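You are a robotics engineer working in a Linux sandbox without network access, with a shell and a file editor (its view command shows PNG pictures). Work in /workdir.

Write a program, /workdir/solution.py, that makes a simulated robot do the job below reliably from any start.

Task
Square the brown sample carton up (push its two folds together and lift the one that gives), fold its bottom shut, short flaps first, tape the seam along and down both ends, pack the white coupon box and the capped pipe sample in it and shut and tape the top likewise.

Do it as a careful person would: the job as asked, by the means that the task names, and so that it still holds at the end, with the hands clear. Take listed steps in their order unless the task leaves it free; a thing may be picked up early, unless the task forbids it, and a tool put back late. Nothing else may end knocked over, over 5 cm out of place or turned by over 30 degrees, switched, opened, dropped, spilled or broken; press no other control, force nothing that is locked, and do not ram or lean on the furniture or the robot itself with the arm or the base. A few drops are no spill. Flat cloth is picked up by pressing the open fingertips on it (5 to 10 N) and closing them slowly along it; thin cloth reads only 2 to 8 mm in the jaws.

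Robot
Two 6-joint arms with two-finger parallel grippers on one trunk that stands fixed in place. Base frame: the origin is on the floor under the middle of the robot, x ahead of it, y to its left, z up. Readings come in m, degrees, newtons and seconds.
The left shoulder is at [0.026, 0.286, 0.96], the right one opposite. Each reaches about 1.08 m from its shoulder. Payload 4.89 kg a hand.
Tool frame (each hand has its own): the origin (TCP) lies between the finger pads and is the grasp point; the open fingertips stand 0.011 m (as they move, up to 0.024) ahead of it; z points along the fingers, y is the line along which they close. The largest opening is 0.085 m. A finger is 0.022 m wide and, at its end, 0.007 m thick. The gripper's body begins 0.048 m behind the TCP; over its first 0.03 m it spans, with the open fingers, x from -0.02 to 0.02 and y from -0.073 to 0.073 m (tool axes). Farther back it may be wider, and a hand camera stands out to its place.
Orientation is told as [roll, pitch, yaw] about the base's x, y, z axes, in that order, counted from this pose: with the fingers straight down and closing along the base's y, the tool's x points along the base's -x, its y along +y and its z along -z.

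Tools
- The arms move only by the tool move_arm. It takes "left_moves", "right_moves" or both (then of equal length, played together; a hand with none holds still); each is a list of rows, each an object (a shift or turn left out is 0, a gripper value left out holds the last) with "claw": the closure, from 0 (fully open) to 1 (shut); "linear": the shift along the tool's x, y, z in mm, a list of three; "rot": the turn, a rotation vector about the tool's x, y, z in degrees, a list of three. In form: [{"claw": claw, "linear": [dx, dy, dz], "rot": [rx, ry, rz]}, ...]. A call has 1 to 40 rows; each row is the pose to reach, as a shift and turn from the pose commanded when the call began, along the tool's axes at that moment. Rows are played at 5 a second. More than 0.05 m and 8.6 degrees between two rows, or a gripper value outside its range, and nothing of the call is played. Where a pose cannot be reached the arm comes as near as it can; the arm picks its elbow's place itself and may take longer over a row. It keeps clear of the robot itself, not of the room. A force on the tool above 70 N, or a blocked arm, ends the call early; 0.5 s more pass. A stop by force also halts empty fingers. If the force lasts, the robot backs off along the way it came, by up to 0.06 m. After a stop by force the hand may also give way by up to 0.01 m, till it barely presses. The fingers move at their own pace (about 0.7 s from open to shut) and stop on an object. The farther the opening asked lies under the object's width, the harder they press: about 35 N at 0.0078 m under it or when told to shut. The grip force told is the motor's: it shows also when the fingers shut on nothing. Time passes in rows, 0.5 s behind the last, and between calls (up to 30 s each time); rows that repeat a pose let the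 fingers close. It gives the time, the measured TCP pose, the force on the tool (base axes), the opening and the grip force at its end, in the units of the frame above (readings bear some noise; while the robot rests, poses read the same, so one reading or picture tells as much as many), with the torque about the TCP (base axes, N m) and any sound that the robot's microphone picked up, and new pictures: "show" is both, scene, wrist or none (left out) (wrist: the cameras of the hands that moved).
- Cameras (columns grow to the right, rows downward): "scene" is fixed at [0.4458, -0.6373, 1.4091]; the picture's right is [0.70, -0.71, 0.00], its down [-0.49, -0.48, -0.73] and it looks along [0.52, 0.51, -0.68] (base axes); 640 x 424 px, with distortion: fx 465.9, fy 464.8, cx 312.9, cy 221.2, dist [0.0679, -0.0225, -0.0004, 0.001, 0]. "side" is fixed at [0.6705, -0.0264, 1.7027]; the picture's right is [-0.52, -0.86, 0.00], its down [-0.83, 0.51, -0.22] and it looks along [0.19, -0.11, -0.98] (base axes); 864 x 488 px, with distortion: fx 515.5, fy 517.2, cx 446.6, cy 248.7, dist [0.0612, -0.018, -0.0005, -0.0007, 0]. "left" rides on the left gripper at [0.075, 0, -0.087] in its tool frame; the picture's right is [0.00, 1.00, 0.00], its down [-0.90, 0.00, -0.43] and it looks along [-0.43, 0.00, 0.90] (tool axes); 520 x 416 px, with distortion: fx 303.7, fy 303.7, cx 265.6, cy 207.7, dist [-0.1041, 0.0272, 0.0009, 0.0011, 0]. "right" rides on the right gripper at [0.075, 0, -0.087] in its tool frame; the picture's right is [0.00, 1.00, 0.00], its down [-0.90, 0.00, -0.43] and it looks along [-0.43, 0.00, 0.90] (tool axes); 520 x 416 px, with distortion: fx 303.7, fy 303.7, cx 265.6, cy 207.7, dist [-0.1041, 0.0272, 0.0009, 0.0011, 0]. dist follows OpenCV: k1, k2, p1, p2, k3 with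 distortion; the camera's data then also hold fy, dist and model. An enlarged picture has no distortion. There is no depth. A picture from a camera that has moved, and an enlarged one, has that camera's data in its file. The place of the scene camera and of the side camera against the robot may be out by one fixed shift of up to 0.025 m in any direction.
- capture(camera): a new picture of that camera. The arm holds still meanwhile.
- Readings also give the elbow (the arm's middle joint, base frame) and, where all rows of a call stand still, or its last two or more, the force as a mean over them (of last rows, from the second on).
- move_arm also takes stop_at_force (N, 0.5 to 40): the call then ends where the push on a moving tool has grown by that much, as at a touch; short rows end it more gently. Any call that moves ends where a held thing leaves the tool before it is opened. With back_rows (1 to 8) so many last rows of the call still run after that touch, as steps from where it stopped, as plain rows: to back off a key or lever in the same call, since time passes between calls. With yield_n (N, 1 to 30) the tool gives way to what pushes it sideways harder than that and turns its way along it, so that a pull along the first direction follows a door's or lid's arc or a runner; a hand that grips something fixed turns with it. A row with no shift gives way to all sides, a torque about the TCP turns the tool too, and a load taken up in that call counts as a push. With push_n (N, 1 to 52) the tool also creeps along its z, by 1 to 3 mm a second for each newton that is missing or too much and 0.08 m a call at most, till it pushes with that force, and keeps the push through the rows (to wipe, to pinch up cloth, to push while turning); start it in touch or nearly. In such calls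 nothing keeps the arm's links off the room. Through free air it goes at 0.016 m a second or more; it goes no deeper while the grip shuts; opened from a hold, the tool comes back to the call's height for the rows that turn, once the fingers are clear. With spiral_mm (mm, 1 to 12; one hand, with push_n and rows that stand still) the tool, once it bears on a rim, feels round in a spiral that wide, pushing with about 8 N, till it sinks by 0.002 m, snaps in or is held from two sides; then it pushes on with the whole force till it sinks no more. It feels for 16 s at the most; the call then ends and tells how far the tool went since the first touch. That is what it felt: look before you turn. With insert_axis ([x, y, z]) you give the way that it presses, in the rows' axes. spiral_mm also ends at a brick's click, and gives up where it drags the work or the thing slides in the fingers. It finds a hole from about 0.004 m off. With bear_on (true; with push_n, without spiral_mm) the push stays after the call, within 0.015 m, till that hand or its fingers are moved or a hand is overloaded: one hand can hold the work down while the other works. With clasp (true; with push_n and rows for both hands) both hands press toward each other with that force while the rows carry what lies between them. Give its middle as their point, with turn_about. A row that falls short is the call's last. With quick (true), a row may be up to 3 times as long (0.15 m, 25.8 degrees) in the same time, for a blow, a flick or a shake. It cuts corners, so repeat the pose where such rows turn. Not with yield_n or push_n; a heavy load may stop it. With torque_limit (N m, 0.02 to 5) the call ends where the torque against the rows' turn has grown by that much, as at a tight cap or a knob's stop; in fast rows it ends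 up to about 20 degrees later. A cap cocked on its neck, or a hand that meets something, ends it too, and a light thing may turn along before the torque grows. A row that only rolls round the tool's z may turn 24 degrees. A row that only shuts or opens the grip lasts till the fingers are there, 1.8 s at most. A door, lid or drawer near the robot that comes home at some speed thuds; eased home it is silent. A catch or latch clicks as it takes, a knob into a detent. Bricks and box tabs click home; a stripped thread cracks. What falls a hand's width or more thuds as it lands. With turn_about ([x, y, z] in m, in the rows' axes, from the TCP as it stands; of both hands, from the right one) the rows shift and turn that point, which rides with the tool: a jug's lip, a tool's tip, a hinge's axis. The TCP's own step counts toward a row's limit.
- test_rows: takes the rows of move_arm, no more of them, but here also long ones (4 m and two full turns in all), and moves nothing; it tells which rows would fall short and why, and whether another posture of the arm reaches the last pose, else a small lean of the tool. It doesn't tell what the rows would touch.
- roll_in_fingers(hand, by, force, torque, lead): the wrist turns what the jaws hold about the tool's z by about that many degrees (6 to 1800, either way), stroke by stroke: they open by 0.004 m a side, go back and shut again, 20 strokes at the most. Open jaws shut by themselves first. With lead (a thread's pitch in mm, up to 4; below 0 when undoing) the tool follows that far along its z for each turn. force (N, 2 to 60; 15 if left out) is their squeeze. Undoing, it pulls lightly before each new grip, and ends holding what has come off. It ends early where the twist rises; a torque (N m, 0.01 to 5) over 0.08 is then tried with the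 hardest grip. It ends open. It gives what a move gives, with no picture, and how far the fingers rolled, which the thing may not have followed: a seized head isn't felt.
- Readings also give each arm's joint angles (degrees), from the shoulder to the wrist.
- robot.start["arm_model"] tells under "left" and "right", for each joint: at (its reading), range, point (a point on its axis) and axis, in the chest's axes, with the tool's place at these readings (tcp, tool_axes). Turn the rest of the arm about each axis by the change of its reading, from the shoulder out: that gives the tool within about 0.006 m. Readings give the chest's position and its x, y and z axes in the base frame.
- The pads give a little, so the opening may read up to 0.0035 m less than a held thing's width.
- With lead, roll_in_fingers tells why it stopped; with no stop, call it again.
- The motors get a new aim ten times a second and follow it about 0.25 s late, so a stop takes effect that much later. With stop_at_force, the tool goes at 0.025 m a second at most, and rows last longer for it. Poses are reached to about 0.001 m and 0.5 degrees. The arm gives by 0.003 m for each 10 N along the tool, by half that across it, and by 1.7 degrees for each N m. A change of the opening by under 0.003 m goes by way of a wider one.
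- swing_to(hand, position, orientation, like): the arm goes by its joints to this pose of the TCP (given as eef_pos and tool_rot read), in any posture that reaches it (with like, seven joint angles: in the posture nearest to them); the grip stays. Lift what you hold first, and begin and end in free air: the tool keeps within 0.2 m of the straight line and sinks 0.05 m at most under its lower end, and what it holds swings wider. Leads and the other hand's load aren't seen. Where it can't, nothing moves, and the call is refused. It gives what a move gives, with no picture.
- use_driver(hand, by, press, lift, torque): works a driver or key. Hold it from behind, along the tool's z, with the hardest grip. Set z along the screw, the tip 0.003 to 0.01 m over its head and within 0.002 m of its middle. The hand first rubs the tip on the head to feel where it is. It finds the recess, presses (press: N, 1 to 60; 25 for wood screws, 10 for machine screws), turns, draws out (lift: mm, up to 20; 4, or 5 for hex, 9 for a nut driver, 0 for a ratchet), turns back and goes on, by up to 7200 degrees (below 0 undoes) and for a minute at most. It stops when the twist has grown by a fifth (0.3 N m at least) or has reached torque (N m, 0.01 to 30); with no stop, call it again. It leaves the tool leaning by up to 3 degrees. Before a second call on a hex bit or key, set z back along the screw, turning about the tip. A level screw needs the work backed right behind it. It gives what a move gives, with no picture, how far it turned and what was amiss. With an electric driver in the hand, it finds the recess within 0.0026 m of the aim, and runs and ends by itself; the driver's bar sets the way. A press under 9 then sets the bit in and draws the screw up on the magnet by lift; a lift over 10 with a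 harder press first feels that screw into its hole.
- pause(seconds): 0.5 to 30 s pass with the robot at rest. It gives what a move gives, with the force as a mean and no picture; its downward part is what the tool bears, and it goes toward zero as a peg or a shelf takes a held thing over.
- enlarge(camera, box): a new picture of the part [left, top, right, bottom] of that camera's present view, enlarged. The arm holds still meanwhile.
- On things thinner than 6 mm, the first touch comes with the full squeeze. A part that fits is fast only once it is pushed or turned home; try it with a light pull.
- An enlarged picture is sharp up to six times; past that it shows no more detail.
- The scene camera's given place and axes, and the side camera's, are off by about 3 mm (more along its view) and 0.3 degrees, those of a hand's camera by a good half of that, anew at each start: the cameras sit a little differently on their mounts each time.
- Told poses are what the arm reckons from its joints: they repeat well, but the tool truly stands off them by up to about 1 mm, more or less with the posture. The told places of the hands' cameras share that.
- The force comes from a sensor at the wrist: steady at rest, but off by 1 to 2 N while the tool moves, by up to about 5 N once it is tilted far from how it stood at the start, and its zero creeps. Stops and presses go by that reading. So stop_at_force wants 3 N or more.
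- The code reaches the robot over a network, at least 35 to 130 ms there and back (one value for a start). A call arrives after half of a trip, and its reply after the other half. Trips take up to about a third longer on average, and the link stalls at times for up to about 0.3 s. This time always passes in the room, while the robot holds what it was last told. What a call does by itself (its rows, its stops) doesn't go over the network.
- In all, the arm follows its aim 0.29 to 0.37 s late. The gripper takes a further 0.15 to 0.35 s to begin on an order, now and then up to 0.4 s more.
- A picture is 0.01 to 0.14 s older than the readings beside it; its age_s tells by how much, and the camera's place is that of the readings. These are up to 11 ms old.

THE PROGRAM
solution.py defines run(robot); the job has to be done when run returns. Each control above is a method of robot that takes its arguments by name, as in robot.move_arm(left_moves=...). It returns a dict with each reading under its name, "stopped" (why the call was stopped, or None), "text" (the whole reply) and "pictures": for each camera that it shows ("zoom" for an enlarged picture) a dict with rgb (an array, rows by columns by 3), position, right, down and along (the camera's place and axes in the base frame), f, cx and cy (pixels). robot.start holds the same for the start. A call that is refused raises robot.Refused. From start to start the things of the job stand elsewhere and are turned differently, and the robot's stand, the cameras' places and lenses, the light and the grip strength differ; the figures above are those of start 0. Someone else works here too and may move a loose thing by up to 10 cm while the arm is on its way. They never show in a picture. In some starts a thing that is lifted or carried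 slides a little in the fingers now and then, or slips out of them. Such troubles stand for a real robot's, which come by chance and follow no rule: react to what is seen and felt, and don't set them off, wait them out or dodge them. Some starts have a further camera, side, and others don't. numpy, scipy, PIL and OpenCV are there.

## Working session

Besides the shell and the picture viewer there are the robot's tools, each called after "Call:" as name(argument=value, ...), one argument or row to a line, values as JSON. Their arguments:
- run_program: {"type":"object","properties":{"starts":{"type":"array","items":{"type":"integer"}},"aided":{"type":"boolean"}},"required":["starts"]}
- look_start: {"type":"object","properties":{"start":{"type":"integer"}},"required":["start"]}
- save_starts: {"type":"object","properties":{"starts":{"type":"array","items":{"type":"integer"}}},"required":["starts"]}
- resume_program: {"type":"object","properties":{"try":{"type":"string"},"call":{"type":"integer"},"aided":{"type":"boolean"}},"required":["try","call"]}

Start 0 reads:
time_s: 0.0
left_eef_pos: [0.6078, 0.1444, 1.0819]
left_tool_rot: [0.1, -0.2, -0.1]
left_wrist_force: [0.0, 0.0, 0.0]
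left_moment: [0.0, 0.0, 0.0]
left_opening: 0.0853
left_gripper_force: 0.3
left_joint angles: [14.1, 14.8, 0.0, 82.1, 97.1, 90.1, 14.0]
left_elbow: [0.1639, 0.3869, 1.3709]
right_eef_pos: [0.5689, -0.2438, 0.9985]
right_tool_rot: [-0.1, -0.1, 0.0]
right_wrist_force: [0.0, 0.0, 0.0]
right_moment: [0.0, 0.0, 0.0]
right_opening: 0.0853
right_gripper_force: 0.1
right_joint angles: [4.7, 7.5, 0.0, 103.6, 111.2, 90.1, 4.7]
right_elbow: [0.115, -0.4082, 1.3811]
chest position: [0.0001, -0.0001, 0.9601]
chest axes: [[1.0, 0.0, 0.0], [0.0, 1.0, 0.0], [0.0, 0.0, 1.0]]
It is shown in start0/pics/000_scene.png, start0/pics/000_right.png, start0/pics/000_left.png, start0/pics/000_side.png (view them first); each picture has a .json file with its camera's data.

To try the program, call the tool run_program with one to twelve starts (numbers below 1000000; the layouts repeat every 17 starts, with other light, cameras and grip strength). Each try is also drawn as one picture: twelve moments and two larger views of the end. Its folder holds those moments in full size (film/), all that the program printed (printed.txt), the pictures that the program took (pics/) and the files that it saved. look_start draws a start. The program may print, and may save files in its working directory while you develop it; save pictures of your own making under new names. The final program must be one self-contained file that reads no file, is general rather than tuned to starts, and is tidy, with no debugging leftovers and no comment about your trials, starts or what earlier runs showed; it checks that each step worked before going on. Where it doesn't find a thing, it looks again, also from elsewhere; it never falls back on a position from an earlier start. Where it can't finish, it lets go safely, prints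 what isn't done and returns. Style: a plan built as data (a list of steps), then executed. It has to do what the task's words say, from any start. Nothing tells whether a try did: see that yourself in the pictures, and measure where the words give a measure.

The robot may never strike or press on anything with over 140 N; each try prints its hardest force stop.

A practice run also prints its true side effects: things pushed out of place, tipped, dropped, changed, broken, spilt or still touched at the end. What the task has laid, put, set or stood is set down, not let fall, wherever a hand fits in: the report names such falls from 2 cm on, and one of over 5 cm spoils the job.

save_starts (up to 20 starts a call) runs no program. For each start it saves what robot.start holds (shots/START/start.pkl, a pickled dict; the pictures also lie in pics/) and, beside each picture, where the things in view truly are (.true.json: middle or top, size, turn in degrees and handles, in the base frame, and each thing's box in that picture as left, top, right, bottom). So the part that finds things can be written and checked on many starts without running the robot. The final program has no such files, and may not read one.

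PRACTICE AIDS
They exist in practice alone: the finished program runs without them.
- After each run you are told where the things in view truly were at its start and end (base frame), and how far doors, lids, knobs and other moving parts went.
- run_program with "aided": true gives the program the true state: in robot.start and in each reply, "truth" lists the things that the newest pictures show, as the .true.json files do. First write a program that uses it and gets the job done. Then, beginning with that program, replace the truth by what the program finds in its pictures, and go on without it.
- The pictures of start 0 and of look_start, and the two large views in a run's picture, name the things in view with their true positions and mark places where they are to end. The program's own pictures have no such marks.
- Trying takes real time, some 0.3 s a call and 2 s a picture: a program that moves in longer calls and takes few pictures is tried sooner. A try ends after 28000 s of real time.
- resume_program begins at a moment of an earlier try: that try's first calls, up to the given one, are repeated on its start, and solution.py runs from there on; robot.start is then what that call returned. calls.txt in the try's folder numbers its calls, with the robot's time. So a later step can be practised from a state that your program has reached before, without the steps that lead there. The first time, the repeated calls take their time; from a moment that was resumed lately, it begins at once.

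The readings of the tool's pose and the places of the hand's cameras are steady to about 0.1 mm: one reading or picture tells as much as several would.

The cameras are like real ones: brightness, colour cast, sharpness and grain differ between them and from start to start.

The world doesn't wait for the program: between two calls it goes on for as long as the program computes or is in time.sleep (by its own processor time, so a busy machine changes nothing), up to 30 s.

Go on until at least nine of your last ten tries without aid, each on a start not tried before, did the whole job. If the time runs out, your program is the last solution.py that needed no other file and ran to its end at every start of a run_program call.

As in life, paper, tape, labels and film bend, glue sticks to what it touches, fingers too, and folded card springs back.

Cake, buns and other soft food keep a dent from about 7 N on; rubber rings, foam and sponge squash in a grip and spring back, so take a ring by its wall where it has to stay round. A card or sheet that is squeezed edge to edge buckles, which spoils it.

```bash
cd /workdir && ls -laR . | head -50 && cat start0/pics/*.json; nproc; free -g; python3 --version
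```

```text
.:
total 16
drwxr-xr-x  4 agent agent 4096 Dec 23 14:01 .
drwxr-xr-x 22 root  root  4096 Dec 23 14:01 ..
drwxr-xr-x  2 agent agent 4096 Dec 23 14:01 pics
drwxr-xr-x  3 agent agent 4096 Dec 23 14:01 start0

./pics:
total 8
drwxr-xr-x 2 agent agent 4096 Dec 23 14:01 .
drwxr-xr-x 4 agent agent 4096 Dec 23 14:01 ..

./start0:
total 12
drwxr-xr-x 3 agent agent 4096 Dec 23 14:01 .
drwxr-xr-x 4 agent agent 4096 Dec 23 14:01 ..
drwxr-xr-x 2 agent agent 4096 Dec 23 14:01 pics

./start0/pics:
total 1628
drwxr-xr-x 2 agent agent   4096 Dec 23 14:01 .
drwxr-xr-x 3 agent agent   4096 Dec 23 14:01 ..
-rw-r--r-- 1 agent agent    270 Jan  1  1970 000_left.json
-rw-r--r-- 1 agent agent 344083 Jan  1  1970 000_left.png
-rw-r--r-- 1 agent agent    276 Jan  1  1970 000_right.json
-rw-r--r-- 1 agent agent 306364 Jan  1  1970 000_right.png
-rw-r--r-- 1 agent agent    273 Jan  1  1970 000_scene.json
-rw-r--r-- 1 agent agent 443983 Jan  1  1970 000_scene.png
-rw-r--r-- 1 agent agent    277 Jan  1  1970 000_side.json
-rw-r--r-- 1 agent agent 538110 Jan  1  1970 000_side.png
{"position": [0.532, 0.1441, 1.1692], "right": [0.0011, 1.0, 0.0012], "down": [0.9014, -0.0015, 0.433], "along": [0.433, 0.0006, -0.9014], "f": 303.7, "cx": 265.6, "cy": 207.7, "fy": 303.7, "dist": [-0.1041, 0.0272, 0.0009, 0.0011, 0], "model": "radial", "age_s": 0.022}{"position": [0.4933, -0.2434, 1.0857], "right": [-0.0009, 1.0, -0.0019], "down": [0.9017, 0.0016, 0.4324], "along": [0.4324, -0.0014, -0.9017], "f": 303.7, "cx": 265.6, "cy": 207.7, "fy": 303.7, "dist": [-0.1041, 0.0272, 0.0009, 0.0011, 0], "model": "radial", "age_s": 0.043}{"position": [0.4458, -0.6373, 1.4091], "right": [0.6991, -0.715, 0.0], "down": [-0.4886, -0.4778, -0.73], "along": [0.522, 0.5104, -0.6834], "f": 465.9, "cx": 312.9, "cy": 221.2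, "fy": 464.8, "dist": [0.0679, -0.0225, -0.0004, 0.001, 0], "model": "radial", "age_s": 0.048}{"position": [0.6705, -0.0264, 1.7027], "right": [-0.518, -0.8554, 0.0], "down": [-0.8344, 0.5053, -0.2201], "along": [0.1883, -0.114, -0.9755], "f": 515.5, "cx": 446.6, "cy": 248.7, "fy": 517.2, "dist": [0.0612, -0.018, -0.0005, -0.0007, 0], "model": "radial", "age_s": 0.059}2
               total        used        free      shared  buff/cache   available
Mem:               3           0           3           0           0           3
Swap:              0           0           0
Python 3.13.15
```

View /workdir/start0/pics/000_scene.png

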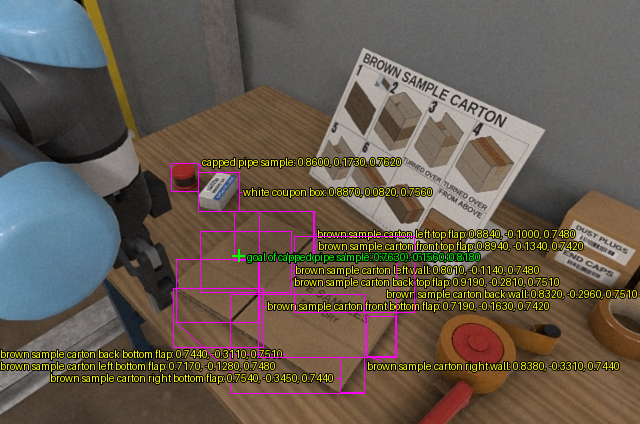

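View /workdir/start0/pics/000_side.png

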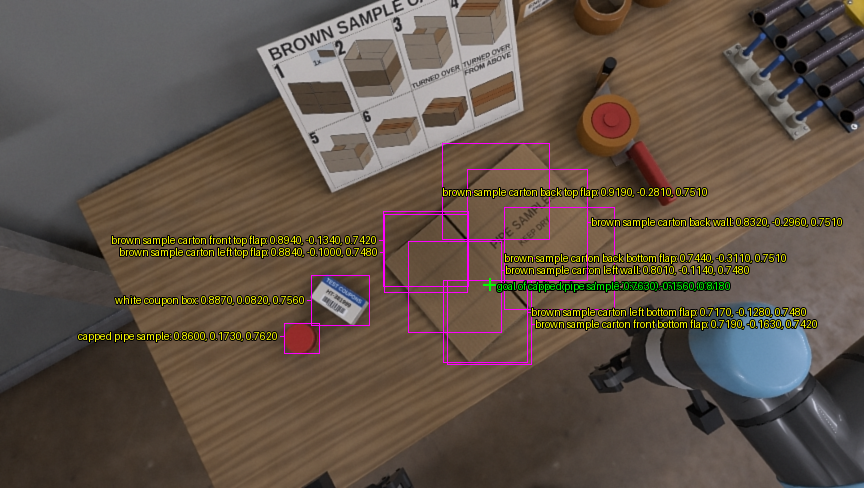

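View /workdir/start0/pics/000_left.png

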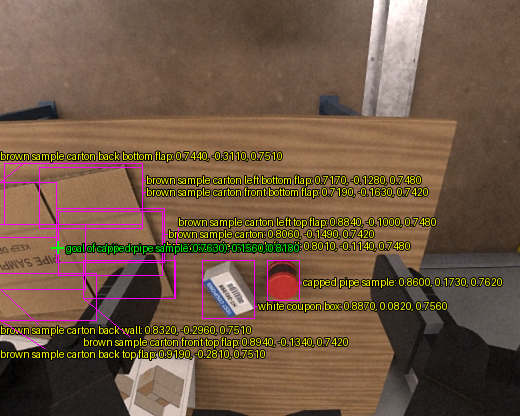

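View /workdir/start0/pics/000_right.png

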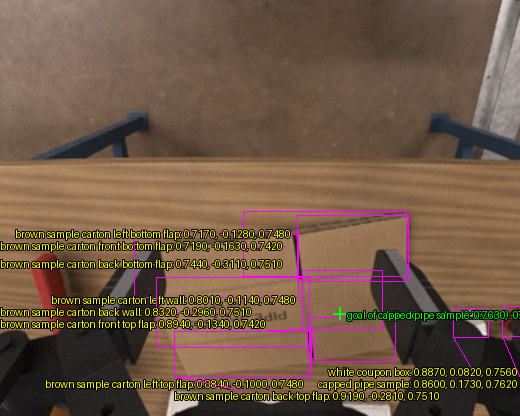

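Call:
save_starts(
  starts=[0,1,2,3,4,5,6,7,8,9,10,11,12,13,14,15,16],
)

```text
shots/0: start.pkl, pics/000_scene.true.json, pics/000_right.true.json, pics/000_left.true.json, pics/000_side.true.json
shots/1: start.pkl, pics/000_scene.true.json, pics/000_right.true.json, pics/000_left.true.json, pics/000_side.true.json
shots/2: start.pkl, pics/000_scene.true.json, pics/000_right.true.json, pics/000_left.true.json, pics/000_side.true.json
shots/3: start.pkl, pics/000_scene.true.json, pics/000_right.true.json, pics/000_left.true.json, pics/000_side.true.json
shots/4: start.pkl, pics/000_scene.true.json, pics/000_right.true.json, pics/000_left.true.json, pics/000_side.true.json
shots/5: start.pkl, pics/000_scene.true.json, pics/000_right.true.json, pics/000_left.true.json, pics/000_side.true.json
shots/6: start.pkl, pics/000_scene.true.json, pics/000_right.true.json, pics/000_left.true.json, pics/000_side.true.json
shots/7: start.pkl, pics/000_scene.true.json, pics/000_right.true.json, pics/000_left.true.json, pics/000_side.true.json
shots/8: start.pkl, pics/000_scene.true.json, pics/000_right.true.json, pics/000_left.true.json, pics/000_side.true.json
shots/9: start.pkl, pics/000_scene.true.json, pics/000_right.true.json, pics/000_left.true.json, pics/000_side.true.json
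shots/10: start.pkl, pics/000_scene.true.json, pics/000_right.true.json, pics/000_left.true.json, pics/000_side.true.json
shots/11: start.pkl, pics/000_scene.true.json, pics/000_right.true.json, pics/000_left.true.json, pics/000_side.true.json
shots/12: start.pkl, pics/000_scene.true.json, pics/000_right.true.json, pics/000_left.true.json, pics/000_side.true.json
shots/13: start.pkl, pics/000_scene.true.json, pics/000_right.true.json, pics/000_left.true.json, pics/000_side.true.json
shots/14: start.pkl, pics/000_scene.true.json, pics/000_right.true.json, pics/000_left.true.json, pics/000_side.true.json
shots/15: start.pkl, pics/000_scene.true.json, pics/000_right.true.json, pics/000_left.true.json, pics/000_side.true.json
shots/16: start.pkl, pics/000_scene.true.json, pics/000_right.true.json, pics/000_left.true.json, pics/000_side.true.json
```

```bash
cd /workdir && ls -R shots/0; cat shots/0/pics/000_side.true.json; echo; cat shots/0/pics/000_scene.true.json; python3 -c "
import pickle
d=pickle.load(open('shots/0/start.pkl','rb'))
for k,v in d.items():
    if k=='pictures':
        for c,p in v.items():
            print(c,{a:(b if a!='rgb' else b.shape) for a,b in p.items()})
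    else: print(k,v)
"; pip list 2>/dev/null
```

```text
shots/0:
pics
start.pkl

shots/0/pics:
000_left.json
000_left.png
000_left.true.json
000_right.json
000_right.png
000_right.true.json
000_scene.json
000_scene.png
000_scene.true.json
000_side.json
000_side.png
000_side.true.json
{"time_s": 0.0, "things": [{"name": "brown sample carton", "centre": [0.806, -0.149, 0.742], "size": [0.22, 0.101, 0.004], "yaw": -80.0, "tilt": 0, "foot_top_z": [0.74, 0.743]}, {"name": "white coupon box", "centre": [0.887, 0.082, 0.756], "size": [0.09, 0.05, 0.032], "yaw": -154.0, "tilt": 0, "foot_top_z": [0.74, 0.772], "box": [311, 275, 369, 325]}, {"name": "brown sample carton inside", "top": [0.763, -0.156, 0.818], "size": [0.208, 0.138], "yaw": -80.0}, {"name": "capped pipe sample", "centre": [0.86, 0.173, 0.762], "size": [0.051, 0.051, 0.044], "yaw": 8.0, "tilt": 0, "foot_top_z": [0.74, 0.784], "box": [284, 323, 319, 353]}, {"name": "brown sample carton front bottom flap", "centre": [0.719, -0.163, 0.742], "handles": [[0.684, -0.133, 0.742]], "moves": "turns", "axis": [-0.17, 0.99, 0.0], "pivot": [0.757, -0.157, 0.742], "now": 0.0, "shut_open": [90.0, 0.0], "box": [447, 280, 531, 364]}, {"name": "brown sample carton back bottom flap", "centre": [0.744, -0.311, 0.751], "handles": [[0.721, -0.351, 0.751]], "moves": "turns", "axis": [0.17, -0.99, 0.0], "pivot": [0.782, -0.305, 0.751], "now": 0.0, "shut_open": [90.0, 0.0], "box": [504, 207, 614, 309]}, {"name": "brown sample carton left bottom flap", "centre": [0.717, -0.128, 0.748], "handles": [[0.692, -0.157, 0.749]], "moves": "turns", "axis": [0.17, -0.99, 0.03], "pivot": [0.754, -0.122, 0.748], "now": 0.0, "shut_open": [90.0, 0.0], "box": [443, 280, 527, 362]}, {"name": "brown sample carton right bottom flap", "centre": [0.754, -0.345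, 0.744], "handles": [[0.72, -0.327, 0.744]], "moves": "turns", "axis": [-0.17, 0.99, -0.03], "pivot": [0.792, -0.339, 0.744], "now": -0.0, "shut_open": [90.0, 0.0]}, {"name": "brown sample carton left wall", "centre": [0.801, -0.114, 0.748], "moves": "turns", "axis": [-0.99, -0.17, 0.0], "pivot": [0.813, -0.188, 0.749], "now": 2.0, "shut_open": [90.0, 0.0], "box": [408, 241, 501, 332]}, {"name": "brown sample carton back wall", "centre": [0.832, -0.296, 0.751], "moves": "turns", "axis": [-0.99, -0.17, 0.0], "pivot": [0.85, -0.405, 0.749], "now": 178.0, "shut_open": [90.0, 0.0], "box": [467, 169, 587, 280]}, {"name": "brown sample carton right wall", "centre": [0.838, -0.331, 0.744], "moves": "turns", "axis": [-0.99, -0.17, 0.0], "pivot": [0.825, -0.257, 0.743], "now": 2.0, "shut_open": [90.0, 0.0]}, {"name": "brown sample carton left top flap", "centre": [0.884, -0.1, 0.748], "handles": [[0.914, -0.095, 0.748]], "moves": "turns", "axis": [-0.17, 0.99, -0.03], "pivot": [0.847, -0.106, 0.748], "now": 0.0, "shut_open": [90.0, 0.0], "box": [384, 214, 467, 292]}, {"name": "brown sample carton front top flap", "centre": [0.894, -0.134, 0.742], "handles": [[0.923, -0.129, 0.742]], "moves": "turns", "axis": [0.17, -0.99, 0.0], "pivot": [0.856, -0.14, 0.742], "now": 0.0, "shut_open": [90.0, 0.0], "box": [383, 211, 468, 286]}, {"name": "brown sample carton back top flap", "centre": [0.919, -0.281, 0.751], "handles": [[0.949, -0.276, 0.751]], "moves": "turns", "axis": [-0.17, 0.99, 0.0], "pivot": [0.882, -0.288, 0.751], "now": 0.0, "shut_open": [90.0, 0.0], "box": [442, 143, 549, 239]}]}
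{"time_s": 0.0, "things": [{"name": "brown sample carton", "centre": [0.806, -0.149, 0.742], "size": [0.22, 0.101, 0.004], "yaw": -80.0, "tilt": 0, "foot_top_z": [0.74, 0.743]}, {"name": "white coupon box", "centre": [0.887, 0.082, 0.756], "size": [0.09, 0.05, 0.032], "yaw": -154.0, "tilt": 0, "foot_top_z": [0.74, 0.772], "box": [198, 172, 239, 211]}, {"name": "brown sample carton inside", "top": [0.763, -0.156, 0.818], "size": [0.208, 0.138], "yaw": -80.0}, {"name": "capped pipe sample", "centre": [0.86, 0.173, 0.762], "size": [0.051, 0.051, 0.044], "yaw": 8.0, "tilt": 0, "foot_top_z": [0.74, 0.784], "box": [171, 163, 198, 191]}, {"name": "brown sample carton front bottom flap", "centre": [0.719, -0.163, 0.742], "handles": [[0.684, -0.133, 0.742]], "moves": "turns", "axis": [-0.17, 0.99, 0.0], "pivot": [0.757, -0.157, 0.742], "now": 0.0, "shut_open": [90.0, 0.0], "box": [173, 288, 263, 347]}, {"name": "brown sample carton back bottom flap", "centre": [0.744, -0.311, 0.751], "handles": [[0.721, -0.351, 0.751]], "moves": "turns", "axis": [0.17, -0.99, 0.0], "pivot": [0.782, -0.305, 0.751], "now": 0.0, "shut_open": [90.0, 0.0], "box": [230, 294, 364, 393]}, {"name": "brown sample carton left bottom flap", "centre": [0.717, -0.128, 0.748], "handles": [[0.692, -0.157, 0.749]], "moves": "turns", "axis": [0.17, -0.99, 0.03], "pivot": [0.754, -0.122, 0.748], "now": 0.0, "shut_open": [90.0, 0.0], "box": [176, 259, 259, 322]}, {"name": "brown sample carton right bottom flap", "centre": [0.754, -0.345, 0.744], "handles": [[0.72, -0.327, 0.744]], "moves": "turns", "axis": [-0.17, 0.99, -0.03], "pivot": [0.792, -0.339, 0.744], "now": -0.0, "shut_open": [90.0, 0.0], "box": [340, 357, 364, 392]}, {"name": "brown sample carton left wall", "centre": [0.801, -0.114, 0.748], "moves": "turns",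 "axis": [-0.99, -0.17, 0.0], "pivot": [0.813, -0.188, 0.749], "now": 2.0, "shut_open": [90.0, 0.0], "box": [200, 231, 291, 292]}, {"name": "brown sample carton back wall", "centre": [0.832, -0.296, 0.751], "moves": "turns", "axis": [-0.99, -0.17, 0.0], "pivot": [0.85, -0.405, 0.749], "now": 178.0, "shut_open": [90.0, 0.0], "box": [258, 259, 396, 357]}, {"name": "brown sample carton right wall", "centre": [0.838, -0.331, 0.744], "moves": "turns", "axis": [-0.99, -0.17, 0.0], "pivot": [0.825, -0.257, 0.743], "now": 2.0, "shut_open": [90.0, 0.0], "box": [367, 316, 395, 356]}, {"name": "brown sample carton left top flap", "centre": [0.884, -0.1, 0.748], "handles": [[0.914, -0.095, 0.748]], "moves": "turns", "axis": [-0.17, 0.99, -0.03], "pivot": [0.847, -0.106, 0.748], "now": 0.0, "shut_open": [90.0, 0.0], "box": [234, 211, 313, 260]}, {"name": "brown sample carton front top flap", "centre": [0.894, -0.134, 0.742], "handles": [[0.923, -0.129, 0.742]], "moves": "turns", "axis": [0.17, -0.99, 0.0], "pivot": [0.856, -0.14, 0.742], "now": 0.0, "shut_open": [90.0, 0.0], "box": [259, 211, 314, 259]}, {"name": "brown sample carton back top flap", "centre": [0.919, -0.281, 0.751], "handles": [[0.949, -0.276, 0.751]], "moves": "turns", "axis": [-0.17, 0.99, 0.0], "pivot": [0.882, -0.288, 0.751], "now": 0.0, "shut_open": [90.0, 0.0], "box": [294, 236, 414, 312]}]}stopped None
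text time_s: 0.0
left_eef_pos: [0.6078, 0.1444, 1.0819]
left_tool_rot: [0.1, -0.2, -0.1]
left_wrist_force: [0.0, 0.0, 0.0]
left_moment: [0.0, 0.0, 0.0]
left_opening: 0.0853
left_gripper_force: 0.3
left_joint angles: [14.1, 14.8, 0.0, 82.1, 97.1, 90.1, 14.0]
left_elbow: [0.1639, 0.3869, 1.3709]
right_eef_pos: [0.5689, -0.2438, 0.9985]
right_tool_rot: [-0.1, -0.1, 0.0]
right_wrist_force: [0.0, 0.0, 0.0]
right_moment: [0.0, 0.0, 0.0]
right_opening: 0.0853
right_gripper_force: 0.1
right_joint angles: [4.7, 7.5, 0.0, 103.6, 111.2, 90.1, 4.7]
right_elbow: [0.115, -0.4082, 1.3811]
chest position: [0.0001, -0.0001, 0.9601]
chest axes: [[1.0, 0.0, 0.0], [0.0, 1.0, 0.0], [0.0, 0.0, 1.0]]
time_s 0.0
left_eef_pos [0.6078, 0.1444, 1.0819]
left_tool_rot [0.1, -0.2, -0.1]
left_wrist_force [0.0, 0.0, 0.0]
left_moment [0.0, 0.0, 0.0]
left_opening 0.0853
left_gripper_force 0.3
left_joint angles [14.1, 14.8, 0.0, 82.1, 97.1, 90.1, 14.0]
left_elbow [0.1639, 0.3869, 1.3709]
right_eef_pos [0.5689, -0.2438, 0.9985]
right_tool_rot [-0.1, -0.1, 0.0]
right_wrist_force [0.0, 0.0, 0.0]
right_moment [0.0, 0.0, 0.0]
right_opening 0.0853
right_gripper_force 0.1
right_joint angles [4.7, 7.5, 0.0, 103.6, 111.2, 90.1, 4.7]
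right_elbow [0.115, -0.4082, 1.3811]
chest position [0.0001, -0.0001, 0.9601]
chest axes [[1.0, 0.0, 0.0], [0.0, 1.0, 0.0], [0.0, 0.0, 1.0]]
scene {'position': array([ 0.4458, -0.6373,  1.4091]), 'right': array([ 0.6991, -0.715 ,  0.    ]), 'down': array([-0.4886, -0.4778, -0.73  ]), 'along': array([ 0.522 ,  0.5104, -0.6834]), 'f': 465.9, 'cx': 312.9, 'cy': 221.2, 'fy': 464.8, 'dist': array([ 0.0679, -0.0225, -0.0004,  0.001 ,  0.    ]), 'model': 'radial', 'age_s': 0.048, 'rgb': (424, 640, 3)}
right {'position': array([ 0.4933, -0.2434,  1.0857]), 'right': array([-9.0e-04,  1.0e+00, -1.9e-03]), 'down': array([0.9017, 0.0016, 0.4324]), 'along': array([ 0.4324, -0.0014, -0.9017]), 'f': 303.7, 'cx': 265.6, 'cy': 207.7, 'fy': 303.7, 'dist': array([-0.1041,  0.0272,  0.0009,  0.0011,  0.    ]), 'model': 'radial', 'age_s': 0.043, 'rgb': (416, 520, 3)}
left {'position': array([0.532 , 0.1441, 1.1692]), 'right': array([0.0011, 1.    , 0.0012]), 'down': array([ 0.9014, -0.0015,  0.433 ]), 'along': array([ 4.330e-01,  6.000e-04, -9.014e-01]), 'f': 303.7, 'cx': 265.6, 'cy': 207.7, 'fy': 303.7, 'dist': array([-0.1041,  0.0272,  0.0009,  0.0011,  0.    ]), 'model': 'radial', 'age_s': 0.022, 'rgb': (416, 520, 3)}
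side {'position': array([ 0.6705, -0.0264,  1.7027]), 'right': array([-0.518 , -0.8554,  0.    ]), 'down': array([-0.8344,  0.5053, -0.2201]), 'along': array([ 0.1883, -0.114 , -0.9755]), 'f': 515.5, 'cx': 446.6, 'cy': 248.7, 'fy': 517.2, 'dist': array([ 0.0612, -0.018 , -0.0005, -0.0007,  0.    ]), 'model': 'radial', 'age_s': 0.059, 'rgb': (488, 864, 3)}
arm_model {'left': {'at': [14.14, 14.83, 0.0, 82.1, 97.08, 90.09, 14.03], 'range': [[-170.0, 170.0], [-95.0, 112.0], [0.0, 0.0], [2.0, 164.0], [-66.0, 273.0], [-170.0, 170.0], [-175.0, 175.0]], 'point': [[0.06, 0.42, 0.0], [0.0263, 0.2862, 0.0], [0.0263, 0.2862, 0.0], [0.1638, 0.3866, 0.4108], [0.5411, 0.2916, 0.3636], [0.5101, 0.1684, 0.3636], [0.6074, 0.1441, 0.2638]], 'axis': [[0.0, 0.0, -1.0], [0.2443, 0.9697, 0.0], [0.0, 0.0, 0.0], [0.2443, 0.9697, 0.0], [-0.2443, -0.9697, 0.0], [0.9697, -0.2443, 0.0026], [-0.003, -0.001, 1.0]], 'slides': [False, False, False, False, False, False, False], 'tcp': [0.6078, 0.1442, 0.1218], 'tool_axes': [[-1.0, 0.0019, -0.003], [0.0019, 1.0, 0.001], [0.003, 0.001, -1.0]]}, 'right': {'at': [4.73, 7.51, 0.0, 103.58, 111.21, 90.12, 4.73], 'range': [[-170.0, 170.0], [-95.0, 112.0], [0.0, 0.0], [2.0, 164.0], [-66.0, 273.0], [-170.0, 170.0], [-175.0, 175.0]], 'point': [[0.06, -0.42, 0.0], [0.0486, -0.2825, 0.0], [0.0486, -0.2825, 0.0], [0.1147, -0.4084, 0.4214], [0.4792, -0.3783, 0.2803], [0.4688, -0.2517, 0.2803], [0.5687, -0.2437, 0.1805]], 'axis': [[0.0, 0.0, 1.0], [-0.0825, 0.9966, 0.0], [0.0, 0.0, 0.0], [-0.0825, 0.9966, 0.0], [0.0825, -0.9966, 0.0], [-0.9966, -0.0825, -0.0022], [0.0024, -0.0019, -1.0]], 'slides': [False, False, False, False, False, False, False], 'tcp': [0.569, -0.2439, 0.0385], 'tool_axes': [[-1.0, -0.0001, -0.0024], [-0.0001, 1.0, -0.0019], [0.0024, -0.0019, -1.0]]}}
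```

```bash
cd /workdir && mkdir -p v && cat > montage0.py <<'E'
import pickle,json,numpy as np,cv2
ims=[];ims2=[]
for s in range(17):
    d=pickle.load(open(f'shots/{s}/start.pkl','rb'))
    P=d['pictures']
    print(s,list(P),P['scene']['rgb'].shape,P['scene']['position'],P['scene']['along'],P['side']['position'] if 'side' in P else None,d['left_eef_pos'],d['right_eef_pos'],d['chest position'])
    T={}
    for c in P:
        for t in json.load(open(f'shots/{s}/pics/000_{c}.true.json'))['things']: T[t['name']]=t
    for n,t in T.items():
        if 'flap' not in n and 'wall' not in n: print('    ',n,{k:v for k,v in t.items() if k not in('name','box')})
    ims.append(cv2.resize(P['scene']['rgb'],(640,424)))
    ims2.append(cv2.resize(P['side']['rgb'],(640,362)))
ims.append(ims[0]*0);ims2.append(ims2[0]*0)
for k in range(2):
  cv2.imwrite(f'v/scene{k}.png',np.vstack([np.hstack(ims[9*k+3*i:9*k+3*i+3]) for i in range(3)])[...,::-1])
  cv2.imwrite(f'v/side{k}.png',np.vstack([np.hstack(ims2[9*k+3*i:9*k+3*i+3]) for i in range(3)])[...,::-1])
E
python3 montage0.py
```

```text
0 ['scene', 'right', 'left', 'side'] (424, 640, 3) [ 0.4458 -0.6373  1.4091] [ 0.522   0.5104 -0.6834] [ 0.6705 -0.0264  1.7027] [0.6078, 0.1444, 1.0819] [0.5689, -0.2438, 0.9985] [0.0001, -0.0001, 0.9601]
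     brown sample carton {'centre': [0.806, -0.149, 0.742], 'size': [0.22, 0.101, 0.004], 'yaw': -80.0, 'tilt': 0, 'foot_top_z': [0.74, 0.743]}
     white coupon box {'centre': [0.887, 0.082, 0.756], 'size': [0.09, 0.05, 0.032], 'yaw': -154.0, 'tilt': 0, 'foot_top_z': [0.74, 0.772]}
     brown sample carton inside {'top': [0.763, -0.156, 0.818], 'size': [0.208, 0.138], 'yaw': -80.0}
     capped pipe sample {'centre': [0.86, 0.173, 0.762], 'size': [0.051, 0.051, 0.044], 'yaw': 8.0, 'tilt': 0, 'foot_top_z': [0.74, 0.784]}
1 ['scene', 'right', 'left', 'side'] (424, 640, 3) [0.5635 0.4503 1.5511] [ 0.2103 -0.5625 -0.7996] [ 0.6672 -0.0905  1.7599] [0.5095, 0.2348, 1.061] [0.5677, -0.2851, 1.0438] [-0.0001, -0.0, 0.9599]
     brown sample carton {'centre': [0.797, -0.136, 0.742], 'size': [0.22, 0.101, 0.004], 'yaw': -76.0, 'tilt': 0, 'foot_top_z': [0.74, 0.743]}
     white coupon box {'centre': [0.664, 0.089, 0.756], 'size': [0.09, 0.05, 0.032], 'yaw': -53.0, 'tilt': 0, 'foot_top_z': [0.74, 0.772]}
     brown sample carton inside {'top': [0.753, -0.147, 0.818], 'size': [0.208, 0.138], 'yaw': -76.0}
     capped pipe sample {'centre': [0.792, 0.222, 0.762], 'size': [0.051, 0.051, 0.044], 'yaw': -123.0, 'tilt': 0, 'foot_top_z': [0.74, 0.784]}
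2 ['scene', 'right', 'left', 'side'] (424, 640, 3) [ 0.993 -0.541  1.502] [-0.2108  0.6186 -0.7569] [0.6383 0.2478 1.7116] [0.5888, 0.3046, 1.006] [0.706, -0.268, 1.0104] [0.0001, -0.0001, 0.9598]
     brown sample carton {'centre': [0.781, 0.004, 0.742], 'size': [0.22, 0.101, 0.004], 'yaw': -99.0, 'tilt': 0, 'foot_top_z': [0.74, 0.743]}
     white coupon box {'centre': [0.809, 0.193, 0.756], 'size': [0.09, 0.05, 0.032], 'yaw': -103.0, 'tilt': 0, 'foot_top_z': [0.74, 0.772]}
     brown sample carton inside {'top': [0.737, 0.011, 0.818], 'size': [0.208, 0.138], 'yaw': -99.0}
     capped pipe sample {'centre': [0.73, 0.247, 0.762], 'size': [0.051, 0.051, 0.044], 'yaw': 161.0, 'tilt': 0, 'foot_top_z': [0.74, 0.784]}
     red tape gun {'centre': [0.834, -0.436, 0.769], 'size': [0.307, 0.125, 0.058], 'yaw': 10.0, 'tilt': 0, 'foot_top_z': [0.74, 0.798], 'handles': [[0.745, -0.469, 0.769]]}
3 ['scene', 'right', 'left', 'side'] (424, 640, 3) [0.2336 0.1156 1.4543] [ 0.5608 -0.4818 -0.6733] [ 0.6202 -0.3363  1.7224] [0.5551, 0.0815, 0.9978] [0.5398, -0.385, 1.0079] [0.0001, -0.0, 0.9601]
     brown sample carton {'centre': [0.701, -0.291, 0.742], 'size': [0.22, 0.101, 0.004], 'yaw': -73.0, 'tilt': 0, 'foot_top_z': [0.74, 0.743]}
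     white coupon box {'centre': [0.844, -0.059, 0.756], 'size': [0.09, 0.05, 0.032], 'yaw': 67.0, 'tilt': 0, 'foot_top_z': [0.74, 0.772]}
     brown sample carton inside {'top': [0.658, -0.304, 0.818], 'size': [0.208, 0.138], 'yaw': -73.0}
     capped pipe sample {'centre': [0.651, -0.096, 0.762], 'size': [0.051, 0.051, 0.044], 'yaw': -170.0, 'tilt': 0, 'foot_top_z': [0.74, 0.784]}
4 ['scene', 'right', 'left', 'side'] (424, 640, 3) [0.5582 0.498  1.5664] [ 0.3203 -0.5528 -0.7694] [0.3797 0.0396 2.0522] [0.522, 0.2984, 1.0413] [0.5419, -0.1434, 1.0254] [0.0, 0.0001, 0.96]
     brown sample carton {'centre': [0.857, -0.057, 0.742], 'size': [0.22, 0.101, 0.004], 'yaw': -83.0, 'tilt': 0, 'foot_top_z': [0.74, 0.743]}
     white coupon box {'centre': [0.998, 0.248, 0.756], 'size': [0.09, 0.05, 0.032], 'yaw': -28.0, 'tilt': 0, 'foot_top_z': [0.74, 0.772]}
     brown sample carton inside {'top': [0.813, -0.062, 0.818], 'size': [0.208, 0.138], 'yaw': -83.0}
     capped pipe sample {'centre': [0.815, 0.23, 0.762], 'size': [0.051, 0.051, 0.044], 'yaw': -21.0, 'tilt': 0, 'foot_top_z': [0.74, 0.784]}
5 ['scene', 'right', 'left', 'side'] (424, 640, 3) [ 0.5484 -0.5354  1.5126] [ 0.3269  0.5134 -0.7934] [0.5721 0.0409 1.6702] [0.6078, 0.1796, 0.9948] [0.5618, -0.2727, 0.9994] [0.0001, -0.0001, 0.9599]
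     brown sample carton {'centre': [0.765, -0.081, 0.742], 'size': [0.22, 0.101, 0.004], 'yaw': -55.0, 'tilt': 0, 'foot_top_z': [0.74, 0.743]}
     white coupon box {'centre': [0.888, 0.122, 0.756], 'size': [0.09, 0.05, 0.032], 'yaw': -102.0, 'tilt': 0, 'foot_top_z': [0.74, 0.772]}
     brown sample carton inside {'top': [0.729, -0.106, 0.818], 'size': [0.208, 0.138], 'yaw': -55.0}
     capped pipe sample {'centre': [0.744, 0.186, 0.762], 'size': [0.051, 0.051, 0.044], 'yaw': -25.0, 'tilt': 0, 'foot_top_z': [0.74, 0.784]}
     red tape gun {'centre': [0.876, -0.468, 0.769], 'size': [0.307, 0.125, 0.058], 'yaw': 26.0, 'tilt': 0, 'foot_top_z': [0.74, 0.798], 'handles': [[0.8, -0.525, 0.769]]}
6 ['scene', 'right', 'left', 'side'] (424, 640, 3) [0.149  0.9639 1.8159] [ 0.3925 -0.6907 -0.6073] [0.4138 0.1722 1.8994] [0.4053, 0.5968, 0.9721] [0.5327, -0.321, 0.9738] [-0.0, 0.0, 0.96]
     brown sample carton {'centre': [0.806, -0.134, 0.742], 'size': [0.22, 0.101, 0.004], 'yaw': -117.0, 'tilt': 0, 'foot_top_z': [0.74, 0.743]}
     white coupon box {'centre': [0.94, 0.062, 0.756], 'size': [0.09, 0.05, 0.032], 'yaw': -16.0, 'tilt': 0, 'foot_top_z': [0.74, 0.772]}
     brown sample carton inside {'top': [0.767, -0.114, 0.818], 'size': [0.208, 0.138], 'yaw': -117.0}
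     capped pipe sample {'centre': [0.783, 0.182, 0.762], 'size': [0.051, 0.051, 0.044], 'yaw': -20.0, 'tilt': 0, 'foot_top_z': [0.74, 0.784]}
     red tape gun {'centre': [0.818, -0.575, 0.769], 'size': [0.307, 0.125, 0.058], 'yaw': 17.0, 'tilt': 0, 'foot_top_z': [0.74, 0.798], 'handles': [[0.733, -0.618, 0.769]]}
7 ['scene', 'right', 'left', 'side'] (424, 640, 3) [0.7132 0.4896 1.444 ] [ 0.1026 -0.6941 -0.7125] [ 0.3602 -0.0565  2.0047] [0.5441, 0.1344, 1.0535] [0.5932, -0.2759, 1.0742] [0.0001, 0.0, 0.96]
     brown sample carton {'centre': [0.804, -0.144, 0.742], 'size': [0.22, 0.101, 0.004], 'yaw': -80.0, 'tilt': 0, 'foot_top_z': [0.74, 0.743]}
     white coupon box {'centre': [0.867, 0.025, 0.756], 'size': [0.09, 0.05, 0.032], 'yaw': -179.0, 'tilt': 0, 'foot_top_z': [0.74, 0.772]}
     brown sample carton inside {'top': [0.76, -0.152, 0.818], 'size': [0.208, 0.138], 'yaw': -80.0}
     capped pipe sample {'centre': [0.691, 0.097, 0.762], 'size': [0.051, 0.051, 0.044], 'yaw': -112.0, 'tilt': 0, 'foot_top_z': [0.74, 0.784]}
8 ['scene', 'right', 'left', 'side'] (424, 640, 3) [0.3248 0.8194 1.4781] [ 0.3632 -0.7268 -0.5829] [4.9870e-01 2.0000e-04 1.6544e+00] [0.6588, 0.2355, 0.9969] [0.6816, -0.3278, 0.9903] [0.0, 0.0001, 0.96]
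     brown sample carton {'centre': [0.777, -0.087, 0.742], 'size': [0.22, 0.101, 0.004], 'yaw': -112.0, 'tilt': 0, 'foot_top_z': [0.74, 0.743]}
     white coupon box {'centre': [0.692, 0.123, 0.756], 'size': [0.09, 0.05, 0.032], 'yaw': -117.0, 'tilt': 0, 'foot_top_z': [0.74, 0.772]}
     brown sample carton inside {'top': [0.735, -0.071, 0.818], 'size': [0.208, 0.138], 'yaw': -112.0}
     capped pipe sample {'centre': [0.913, 0.104, 0.762], 'size': [0.051, 0.051, 0.044], 'yaw': 90.0, 'tilt': 0, 'foot_top_z': [0.74, 0.784]}
     red tape gun {'centre': [0.839, -0.435, 0.769], 'size': [0.307, 0.125, 0.058], 'yaw': 26.0, 'tilt': 0, 'foot_top_z': [0.74, 0.798], 'handles': [[0.762, -0.491, 0.769]]}
9 ['scene', 'right', 'left', 'side'] (424, 640, 3) [ 0.4105 -0.6084  1.4099] [ 0.4733  0.5198 -0.7111] [ 0.625  -0.0161  1.6719] [0.6833, 0.1775, 0.9897] [0.5503, -0.2551, 1.0809] [0.0, -0.0001, 0.9601]
     brown sample carton {'centre': [0.849, -0.163, 0.742], 'size': [0.22, 0.101, 0.004], 'yaw': -103.0, 'tilt': 0, 'foot_top_z': [0.74, 0.743]}
     white coupon box {'centre': [0.785, 0.046, 0.756], 'size': [0.09, 0.05, 0.032], 'yaw': -173.0, 'tilt': 0, 'foot_top_z': [0.74, 0.772]}
     brown sample carton inside {'top': [0.805, -0.153, 0.818], 'size': [0.208, 0.138], 'yaw': -103.0}
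     capped pipe sample {'centre': [0.803, 0.13, 0.762], 'size': [0.051, 0.051, 0.044], 'yaw': -56.0, 'tilt': 0, 'foot_top_z': [0.74, 0.784]}
10 ['scene', 'right', 'left', 'side'] (424, 640, 3) [ 0.5721 -0.8099  1.3441] [ 0.1942  0.7577 -0.623 ] [ 0.5394 -0.2197  1.7131] [0.616, 0.1177, 1.0738] [0.4878, -0.3418, 1.0488] [-0.0001, -0.0001, 0.9601]
     brown sample carton {'centre': [0.746, -0.197, 0.742], 'size': [0.22, 0.101, 0.004], 'yaw': -102.0, 'tilt': 0, 'foot_top_z': [0.74, 0.743]}
     white coupon box {'centre': [0.67, 0.033, 0.756], 'size': [0.09, 0.05, 0.032], 'yaw': -72.0, 'tilt': 0, 'foot_top_z': [0.74, 0.772]}
     brown sample carton inside {'top': [0.703, -0.188, 0.818], 'size': [0.208, 0.138], 'yaw': -102.0}
     capped pipe sample {'centre': [0.762, 0.198, 0.762], 'size': [0.051, 0.051, 0.044], 'yaw': -94.0, 'tilt': 0, 'foot_top_z': [0.74, 0.784]}
11 ['scene', 'right', 'left', 'side'] (424, 640, 3) [ 0.3118 -0.6987  1.332 ] [ 0.5363  0.6287 -0.5631] [0.5482 0.0145 1.7332] [0.5653, 0.2118, 1.0792] [0.6317, -0.3259, 1.0399] [-0.0001, 0.0001, 0.9601]
     white coupon box {'centre': [0.879, 0.112, 0.756], 'size': [0.09, 0.05, 0.032], 'yaw': 18.0, 'tilt': 0, 'foot_top_z': [0.74, 0.772]}
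     brown sample carton inside {'top': [0.804, -0.173, 0.818], 'size': [0.208, 0.138], 'yaw': -99.0}
     capped pipe sample {'centre': [0.854, -0.012, 0.762], 'size': [0.051, 0.051, 0.044], 'yaw': -84.0, 'tilt': 0, 'foot_top_z': [0.74, 0.784]}
     red tape gun {'centre': [0.834, -0.586, 0.769], 'size': [0.307, 0.125, 0.058], 'yaw': 10.0, 'tilt': 0, 'foot_top_z': [0.74, 0.798], 'handles': [[0.745, -0.619, 0.769]]}
12 ['scene', 'right', 'left', 'side'] (424, 640, 3) [0.5431 0.5366 1.3997] [ 0.3707 -0.6683 -0.645 ] [ 0.5556 -0.1941  1.6876] [0.5563, 0.2354, 0.99] [0.6884, -0.3168, 0.9953] [-0.0, 0.0001, 0.96]
     brown sample carton {'centre': [0.809, -0.096, 0.742], 'size': [0.22, 0.101, 0.004], 'yaw': -108.0, 'tilt': 0, 'foot_top_z': [0.74, 0.743]}
     white coupon box {'centre': [0.85, 0.141, 0.756], 'size': [0.09, 0.05, 0.032], 'yaw': -101.0, 'tilt': 0, 'foot_top_z': [0.74, 0.772]}
     brown sample carton inside {'top': [0.767, -0.082, 0.818], 'size': [0.208, 0.138], 'yaw': -108.0}
     capped pipe sample {'centre': [0.734, 0.128, 0.762], 'size': [0.051, 0.051, 0.044], 'yaw': -92.0, 'tilt': 0, 'foot_top_z': [0.74, 0.784]}
     red tape gun {'centre': [0.821, -0.478, 0.769], 'size': [0.307, 0.125, 0.058], 'yaw': -1.0, 'tilt': 0, 'foot_top_z': [0.74, 0.798], 'handles': [[0.727, -0.494, 0.769]]}
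13 ['scene', 'right', 'left', 'side'] (424, 640, 3) [0.5227 0.9306 1.5746] [ 0.273  -0.737  -0.6183] [0.7921 0.0924 1.731 ] [0.507, 0.2392, 1.0701] [0.6623, -0.2565, 1.0793] [-0.0003, 0.0001, 0.9602]
     brown sample carton {'centre': [0.8, -0.063, 0.742], 'size': [0.22, 0.101, 0.004], 'yaw': -61.0, 'tilt': 0, 'foot_top_z': [0.74, 0.743]}
     white coupon box {'centre': [0.753, 0.143, 0.756], 'size': [0.09, 0.05, 0.032], 'yaw': -20.0, 'tilt': 0, 'foot_top_z': [0.74, 0.772]}
     brown sample carton inside {'top': [0.761, -0.084, 0.818], 'size': [0.208, 0.138], 'yaw': -61.0}
     capped pipe sample {'centre': [0.769, 0.312, 0.762], 'size': [0.051, 0.051, 0.044], 'yaw': -158.0, 'tilt': 0, 'foot_top_z': [0.74, 0.784]}
     red tape gun {'centre': [0.883, -0.425, 0.769], 'size': [0.307, 0.125, 0.058], 'yaw': 3.0, 'tilt': 0, 'foot_top_z': [0.74, 0.798], 'handles': [[0.79, -0.446, 0.769]]}
14 ['scene', 'right', 'left', 'side'] (424, 640, 3) [0.6869 0.6186 1.4815] [ 0.1624 -0.6449 -0.7468] [0.542  0.0555 1.6669] [0.5651, 0.3459, 1.0075] [0.5541, -0.083, 1.0143] [-0.0001, 0.0001, 0.9601]
     brown sample carton {'centre': [0.815, 0.071, 0.742], 'size': [0.22, 0.101, 0.004], 'yaw': -84.0, 'tilt': 0, 'foot_top_z': [0.74, 0.743]}
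     white coupon box {'centre': [0.946, 0.244, 0.756], 'size': [0.09, 0.05, 0.032], 'yaw': 60.0, 'tilt': 0, 'foot_top_z': [0.74, 0.772]}
     brown sample carton inside {'top': [0.771, 0.067, 0.818], 'size': [0.208, 0.138], 'yaw': -84.0}
     capped pipe sample {'centre': [0.801, 0.246, 0.762], 'size': [0.051, 0.051, 0.044], 'yaw': 120.0, 'tilt': 0, 'foot_top_z': [0.74, 0.784]}
     red tape gun {'centre': [0.824, -0.308, 0.769], 'size': [0.307, 0.125, 0.058], 'yaw': 11.0, 'tilt': 0, 'foot_top_z': [0.74, 0.798], 'handles': [[0.736, -0.343, 0.769]]}
15 ['scene', 'right', 'left', 'side'] (424, 640, 3) [0.5318 0.4216 1.5673] [ 0.2768 -0.5256 -0.8044] [ 0.4797 -0.0762  2.0287] [0.5424, 0.3024, 1.0237] [0.6062, -0.23, 0.9842] [0.0001, -0.0, 0.9602]
     brown sample carton {'centre': [0.767, -0.012, 0.742], 'size': [0.22, 0.101, 0.004], 'yaw': -89.0, 'tilt': 0, 'foot_top_z': [0.74, 0.743]}
     white coupon box {'centre': [0.801, 0.162, 0.756], 'size': [0.09, 0.05, 0.032], 'yaw': 93.0, 'tilt': 0, 'foot_top_z': [0.74, 0.772]}
     brown sample carton inside {'top': [0.723, -0.013, 0.818], 'size': [0.208, 0.138], 'yaw': -89.0}
     capped pipe sample {'centre': [0.658, 0.127, 0.762], 'size': [0.051, 0.051, 0.044], 'yaw': -108.0, 'tilt': 0, 'foot_top_z': [0.74, 0.784]}
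     red tape gun {'centre': [0.79, -0.444, 0.769], 'size': [0.307, 0.125, 0.058], 'yaw': 6.0, 'tilt': 0, 'foot_top_z': [0.74, 0.798], 'handles': [[0.699, -0.471, 0.769]]}
16 ['scene', 'right', 'left', 'side'] (424, 640, 3) [ 0.6663 -0.9075  1.6704] [ 0.1147  0.7515 -0.6497] [0.4722 0.1588 1.7155] [0.5766, 0.3227, 1.0443] [0.5534, -0.0887, 1.0596] [-0.0001, 0.0001, 0.96]
     brown sample carton {'centre': [0.762, 0.065, 0.742], 'size': [0.22, 0.101, 0.004], 'yaw': -68.0, 'tilt': 0, 'foot_top_z': [0.74, 0.743]}
     white coupon box {'centre': [0.812, 0.238, 0.756], 'size': [0.09, 0.05, 0.032], 'yaw': 10.0, 'tilt': 0, 'foot_top_z': [0.74, 0.772]}
     brown sample carton inside {'top': [0.721, 0.049, 0.818], 'size': [0.208, 0.138], 'yaw': -68.0}
     capped pipe sample {'centre': [0.707, 0.239, 0.762], 'size': [0.051, 0.051, 0.044], 'yaw': -34.0, 'tilt': 0, 'foot_top_z': [0.74, 0.784]}
```

View /workdir/v/side0.png

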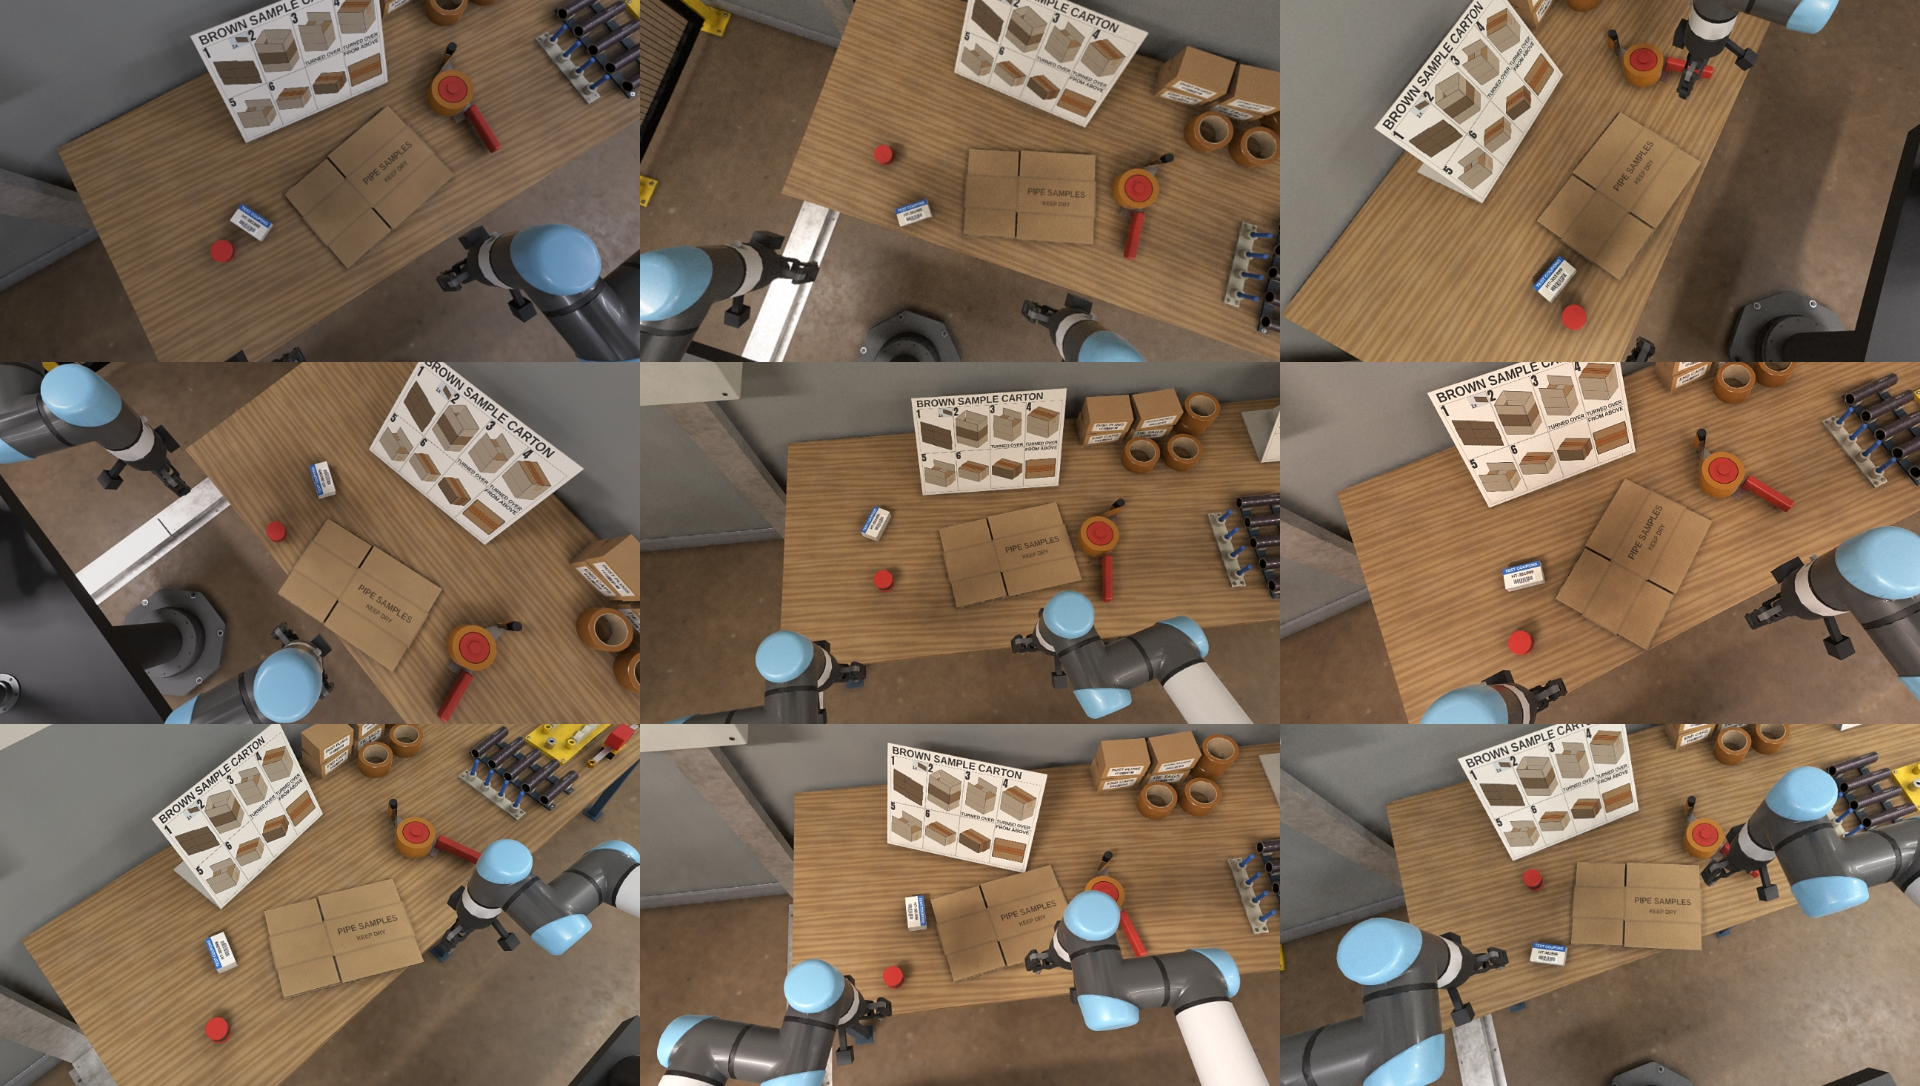

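```bash
cd /workdir && cat > solution.py <<'E'
import numpy as np, cv2, json
def run(robot):
    print(robot.start.keys())
    print(robot.start.get('truth'))
    for cam,box in [('scene',[300,40,560,250]),('scene',[330,70,450,160]),('scene',[400,90,540,190]),('scene',[305,130,420,230]),('scene',[370,160,500,260]),('side',[540,40,720,220]),('scene',[400,290,590,424]),('side',[570,45,650,125]),('scene',[490,300,580,370]),('side',[370,130,630,380])]:
        r=robot.enlarge(camera=cam,box=box)
        print({k:(v if k!='rgb' else v.shape) for k,v in r['pictures']['zoom'].items()})
    print(r['text'])
    print(r.keys())
E
```

```text
(no output)
```

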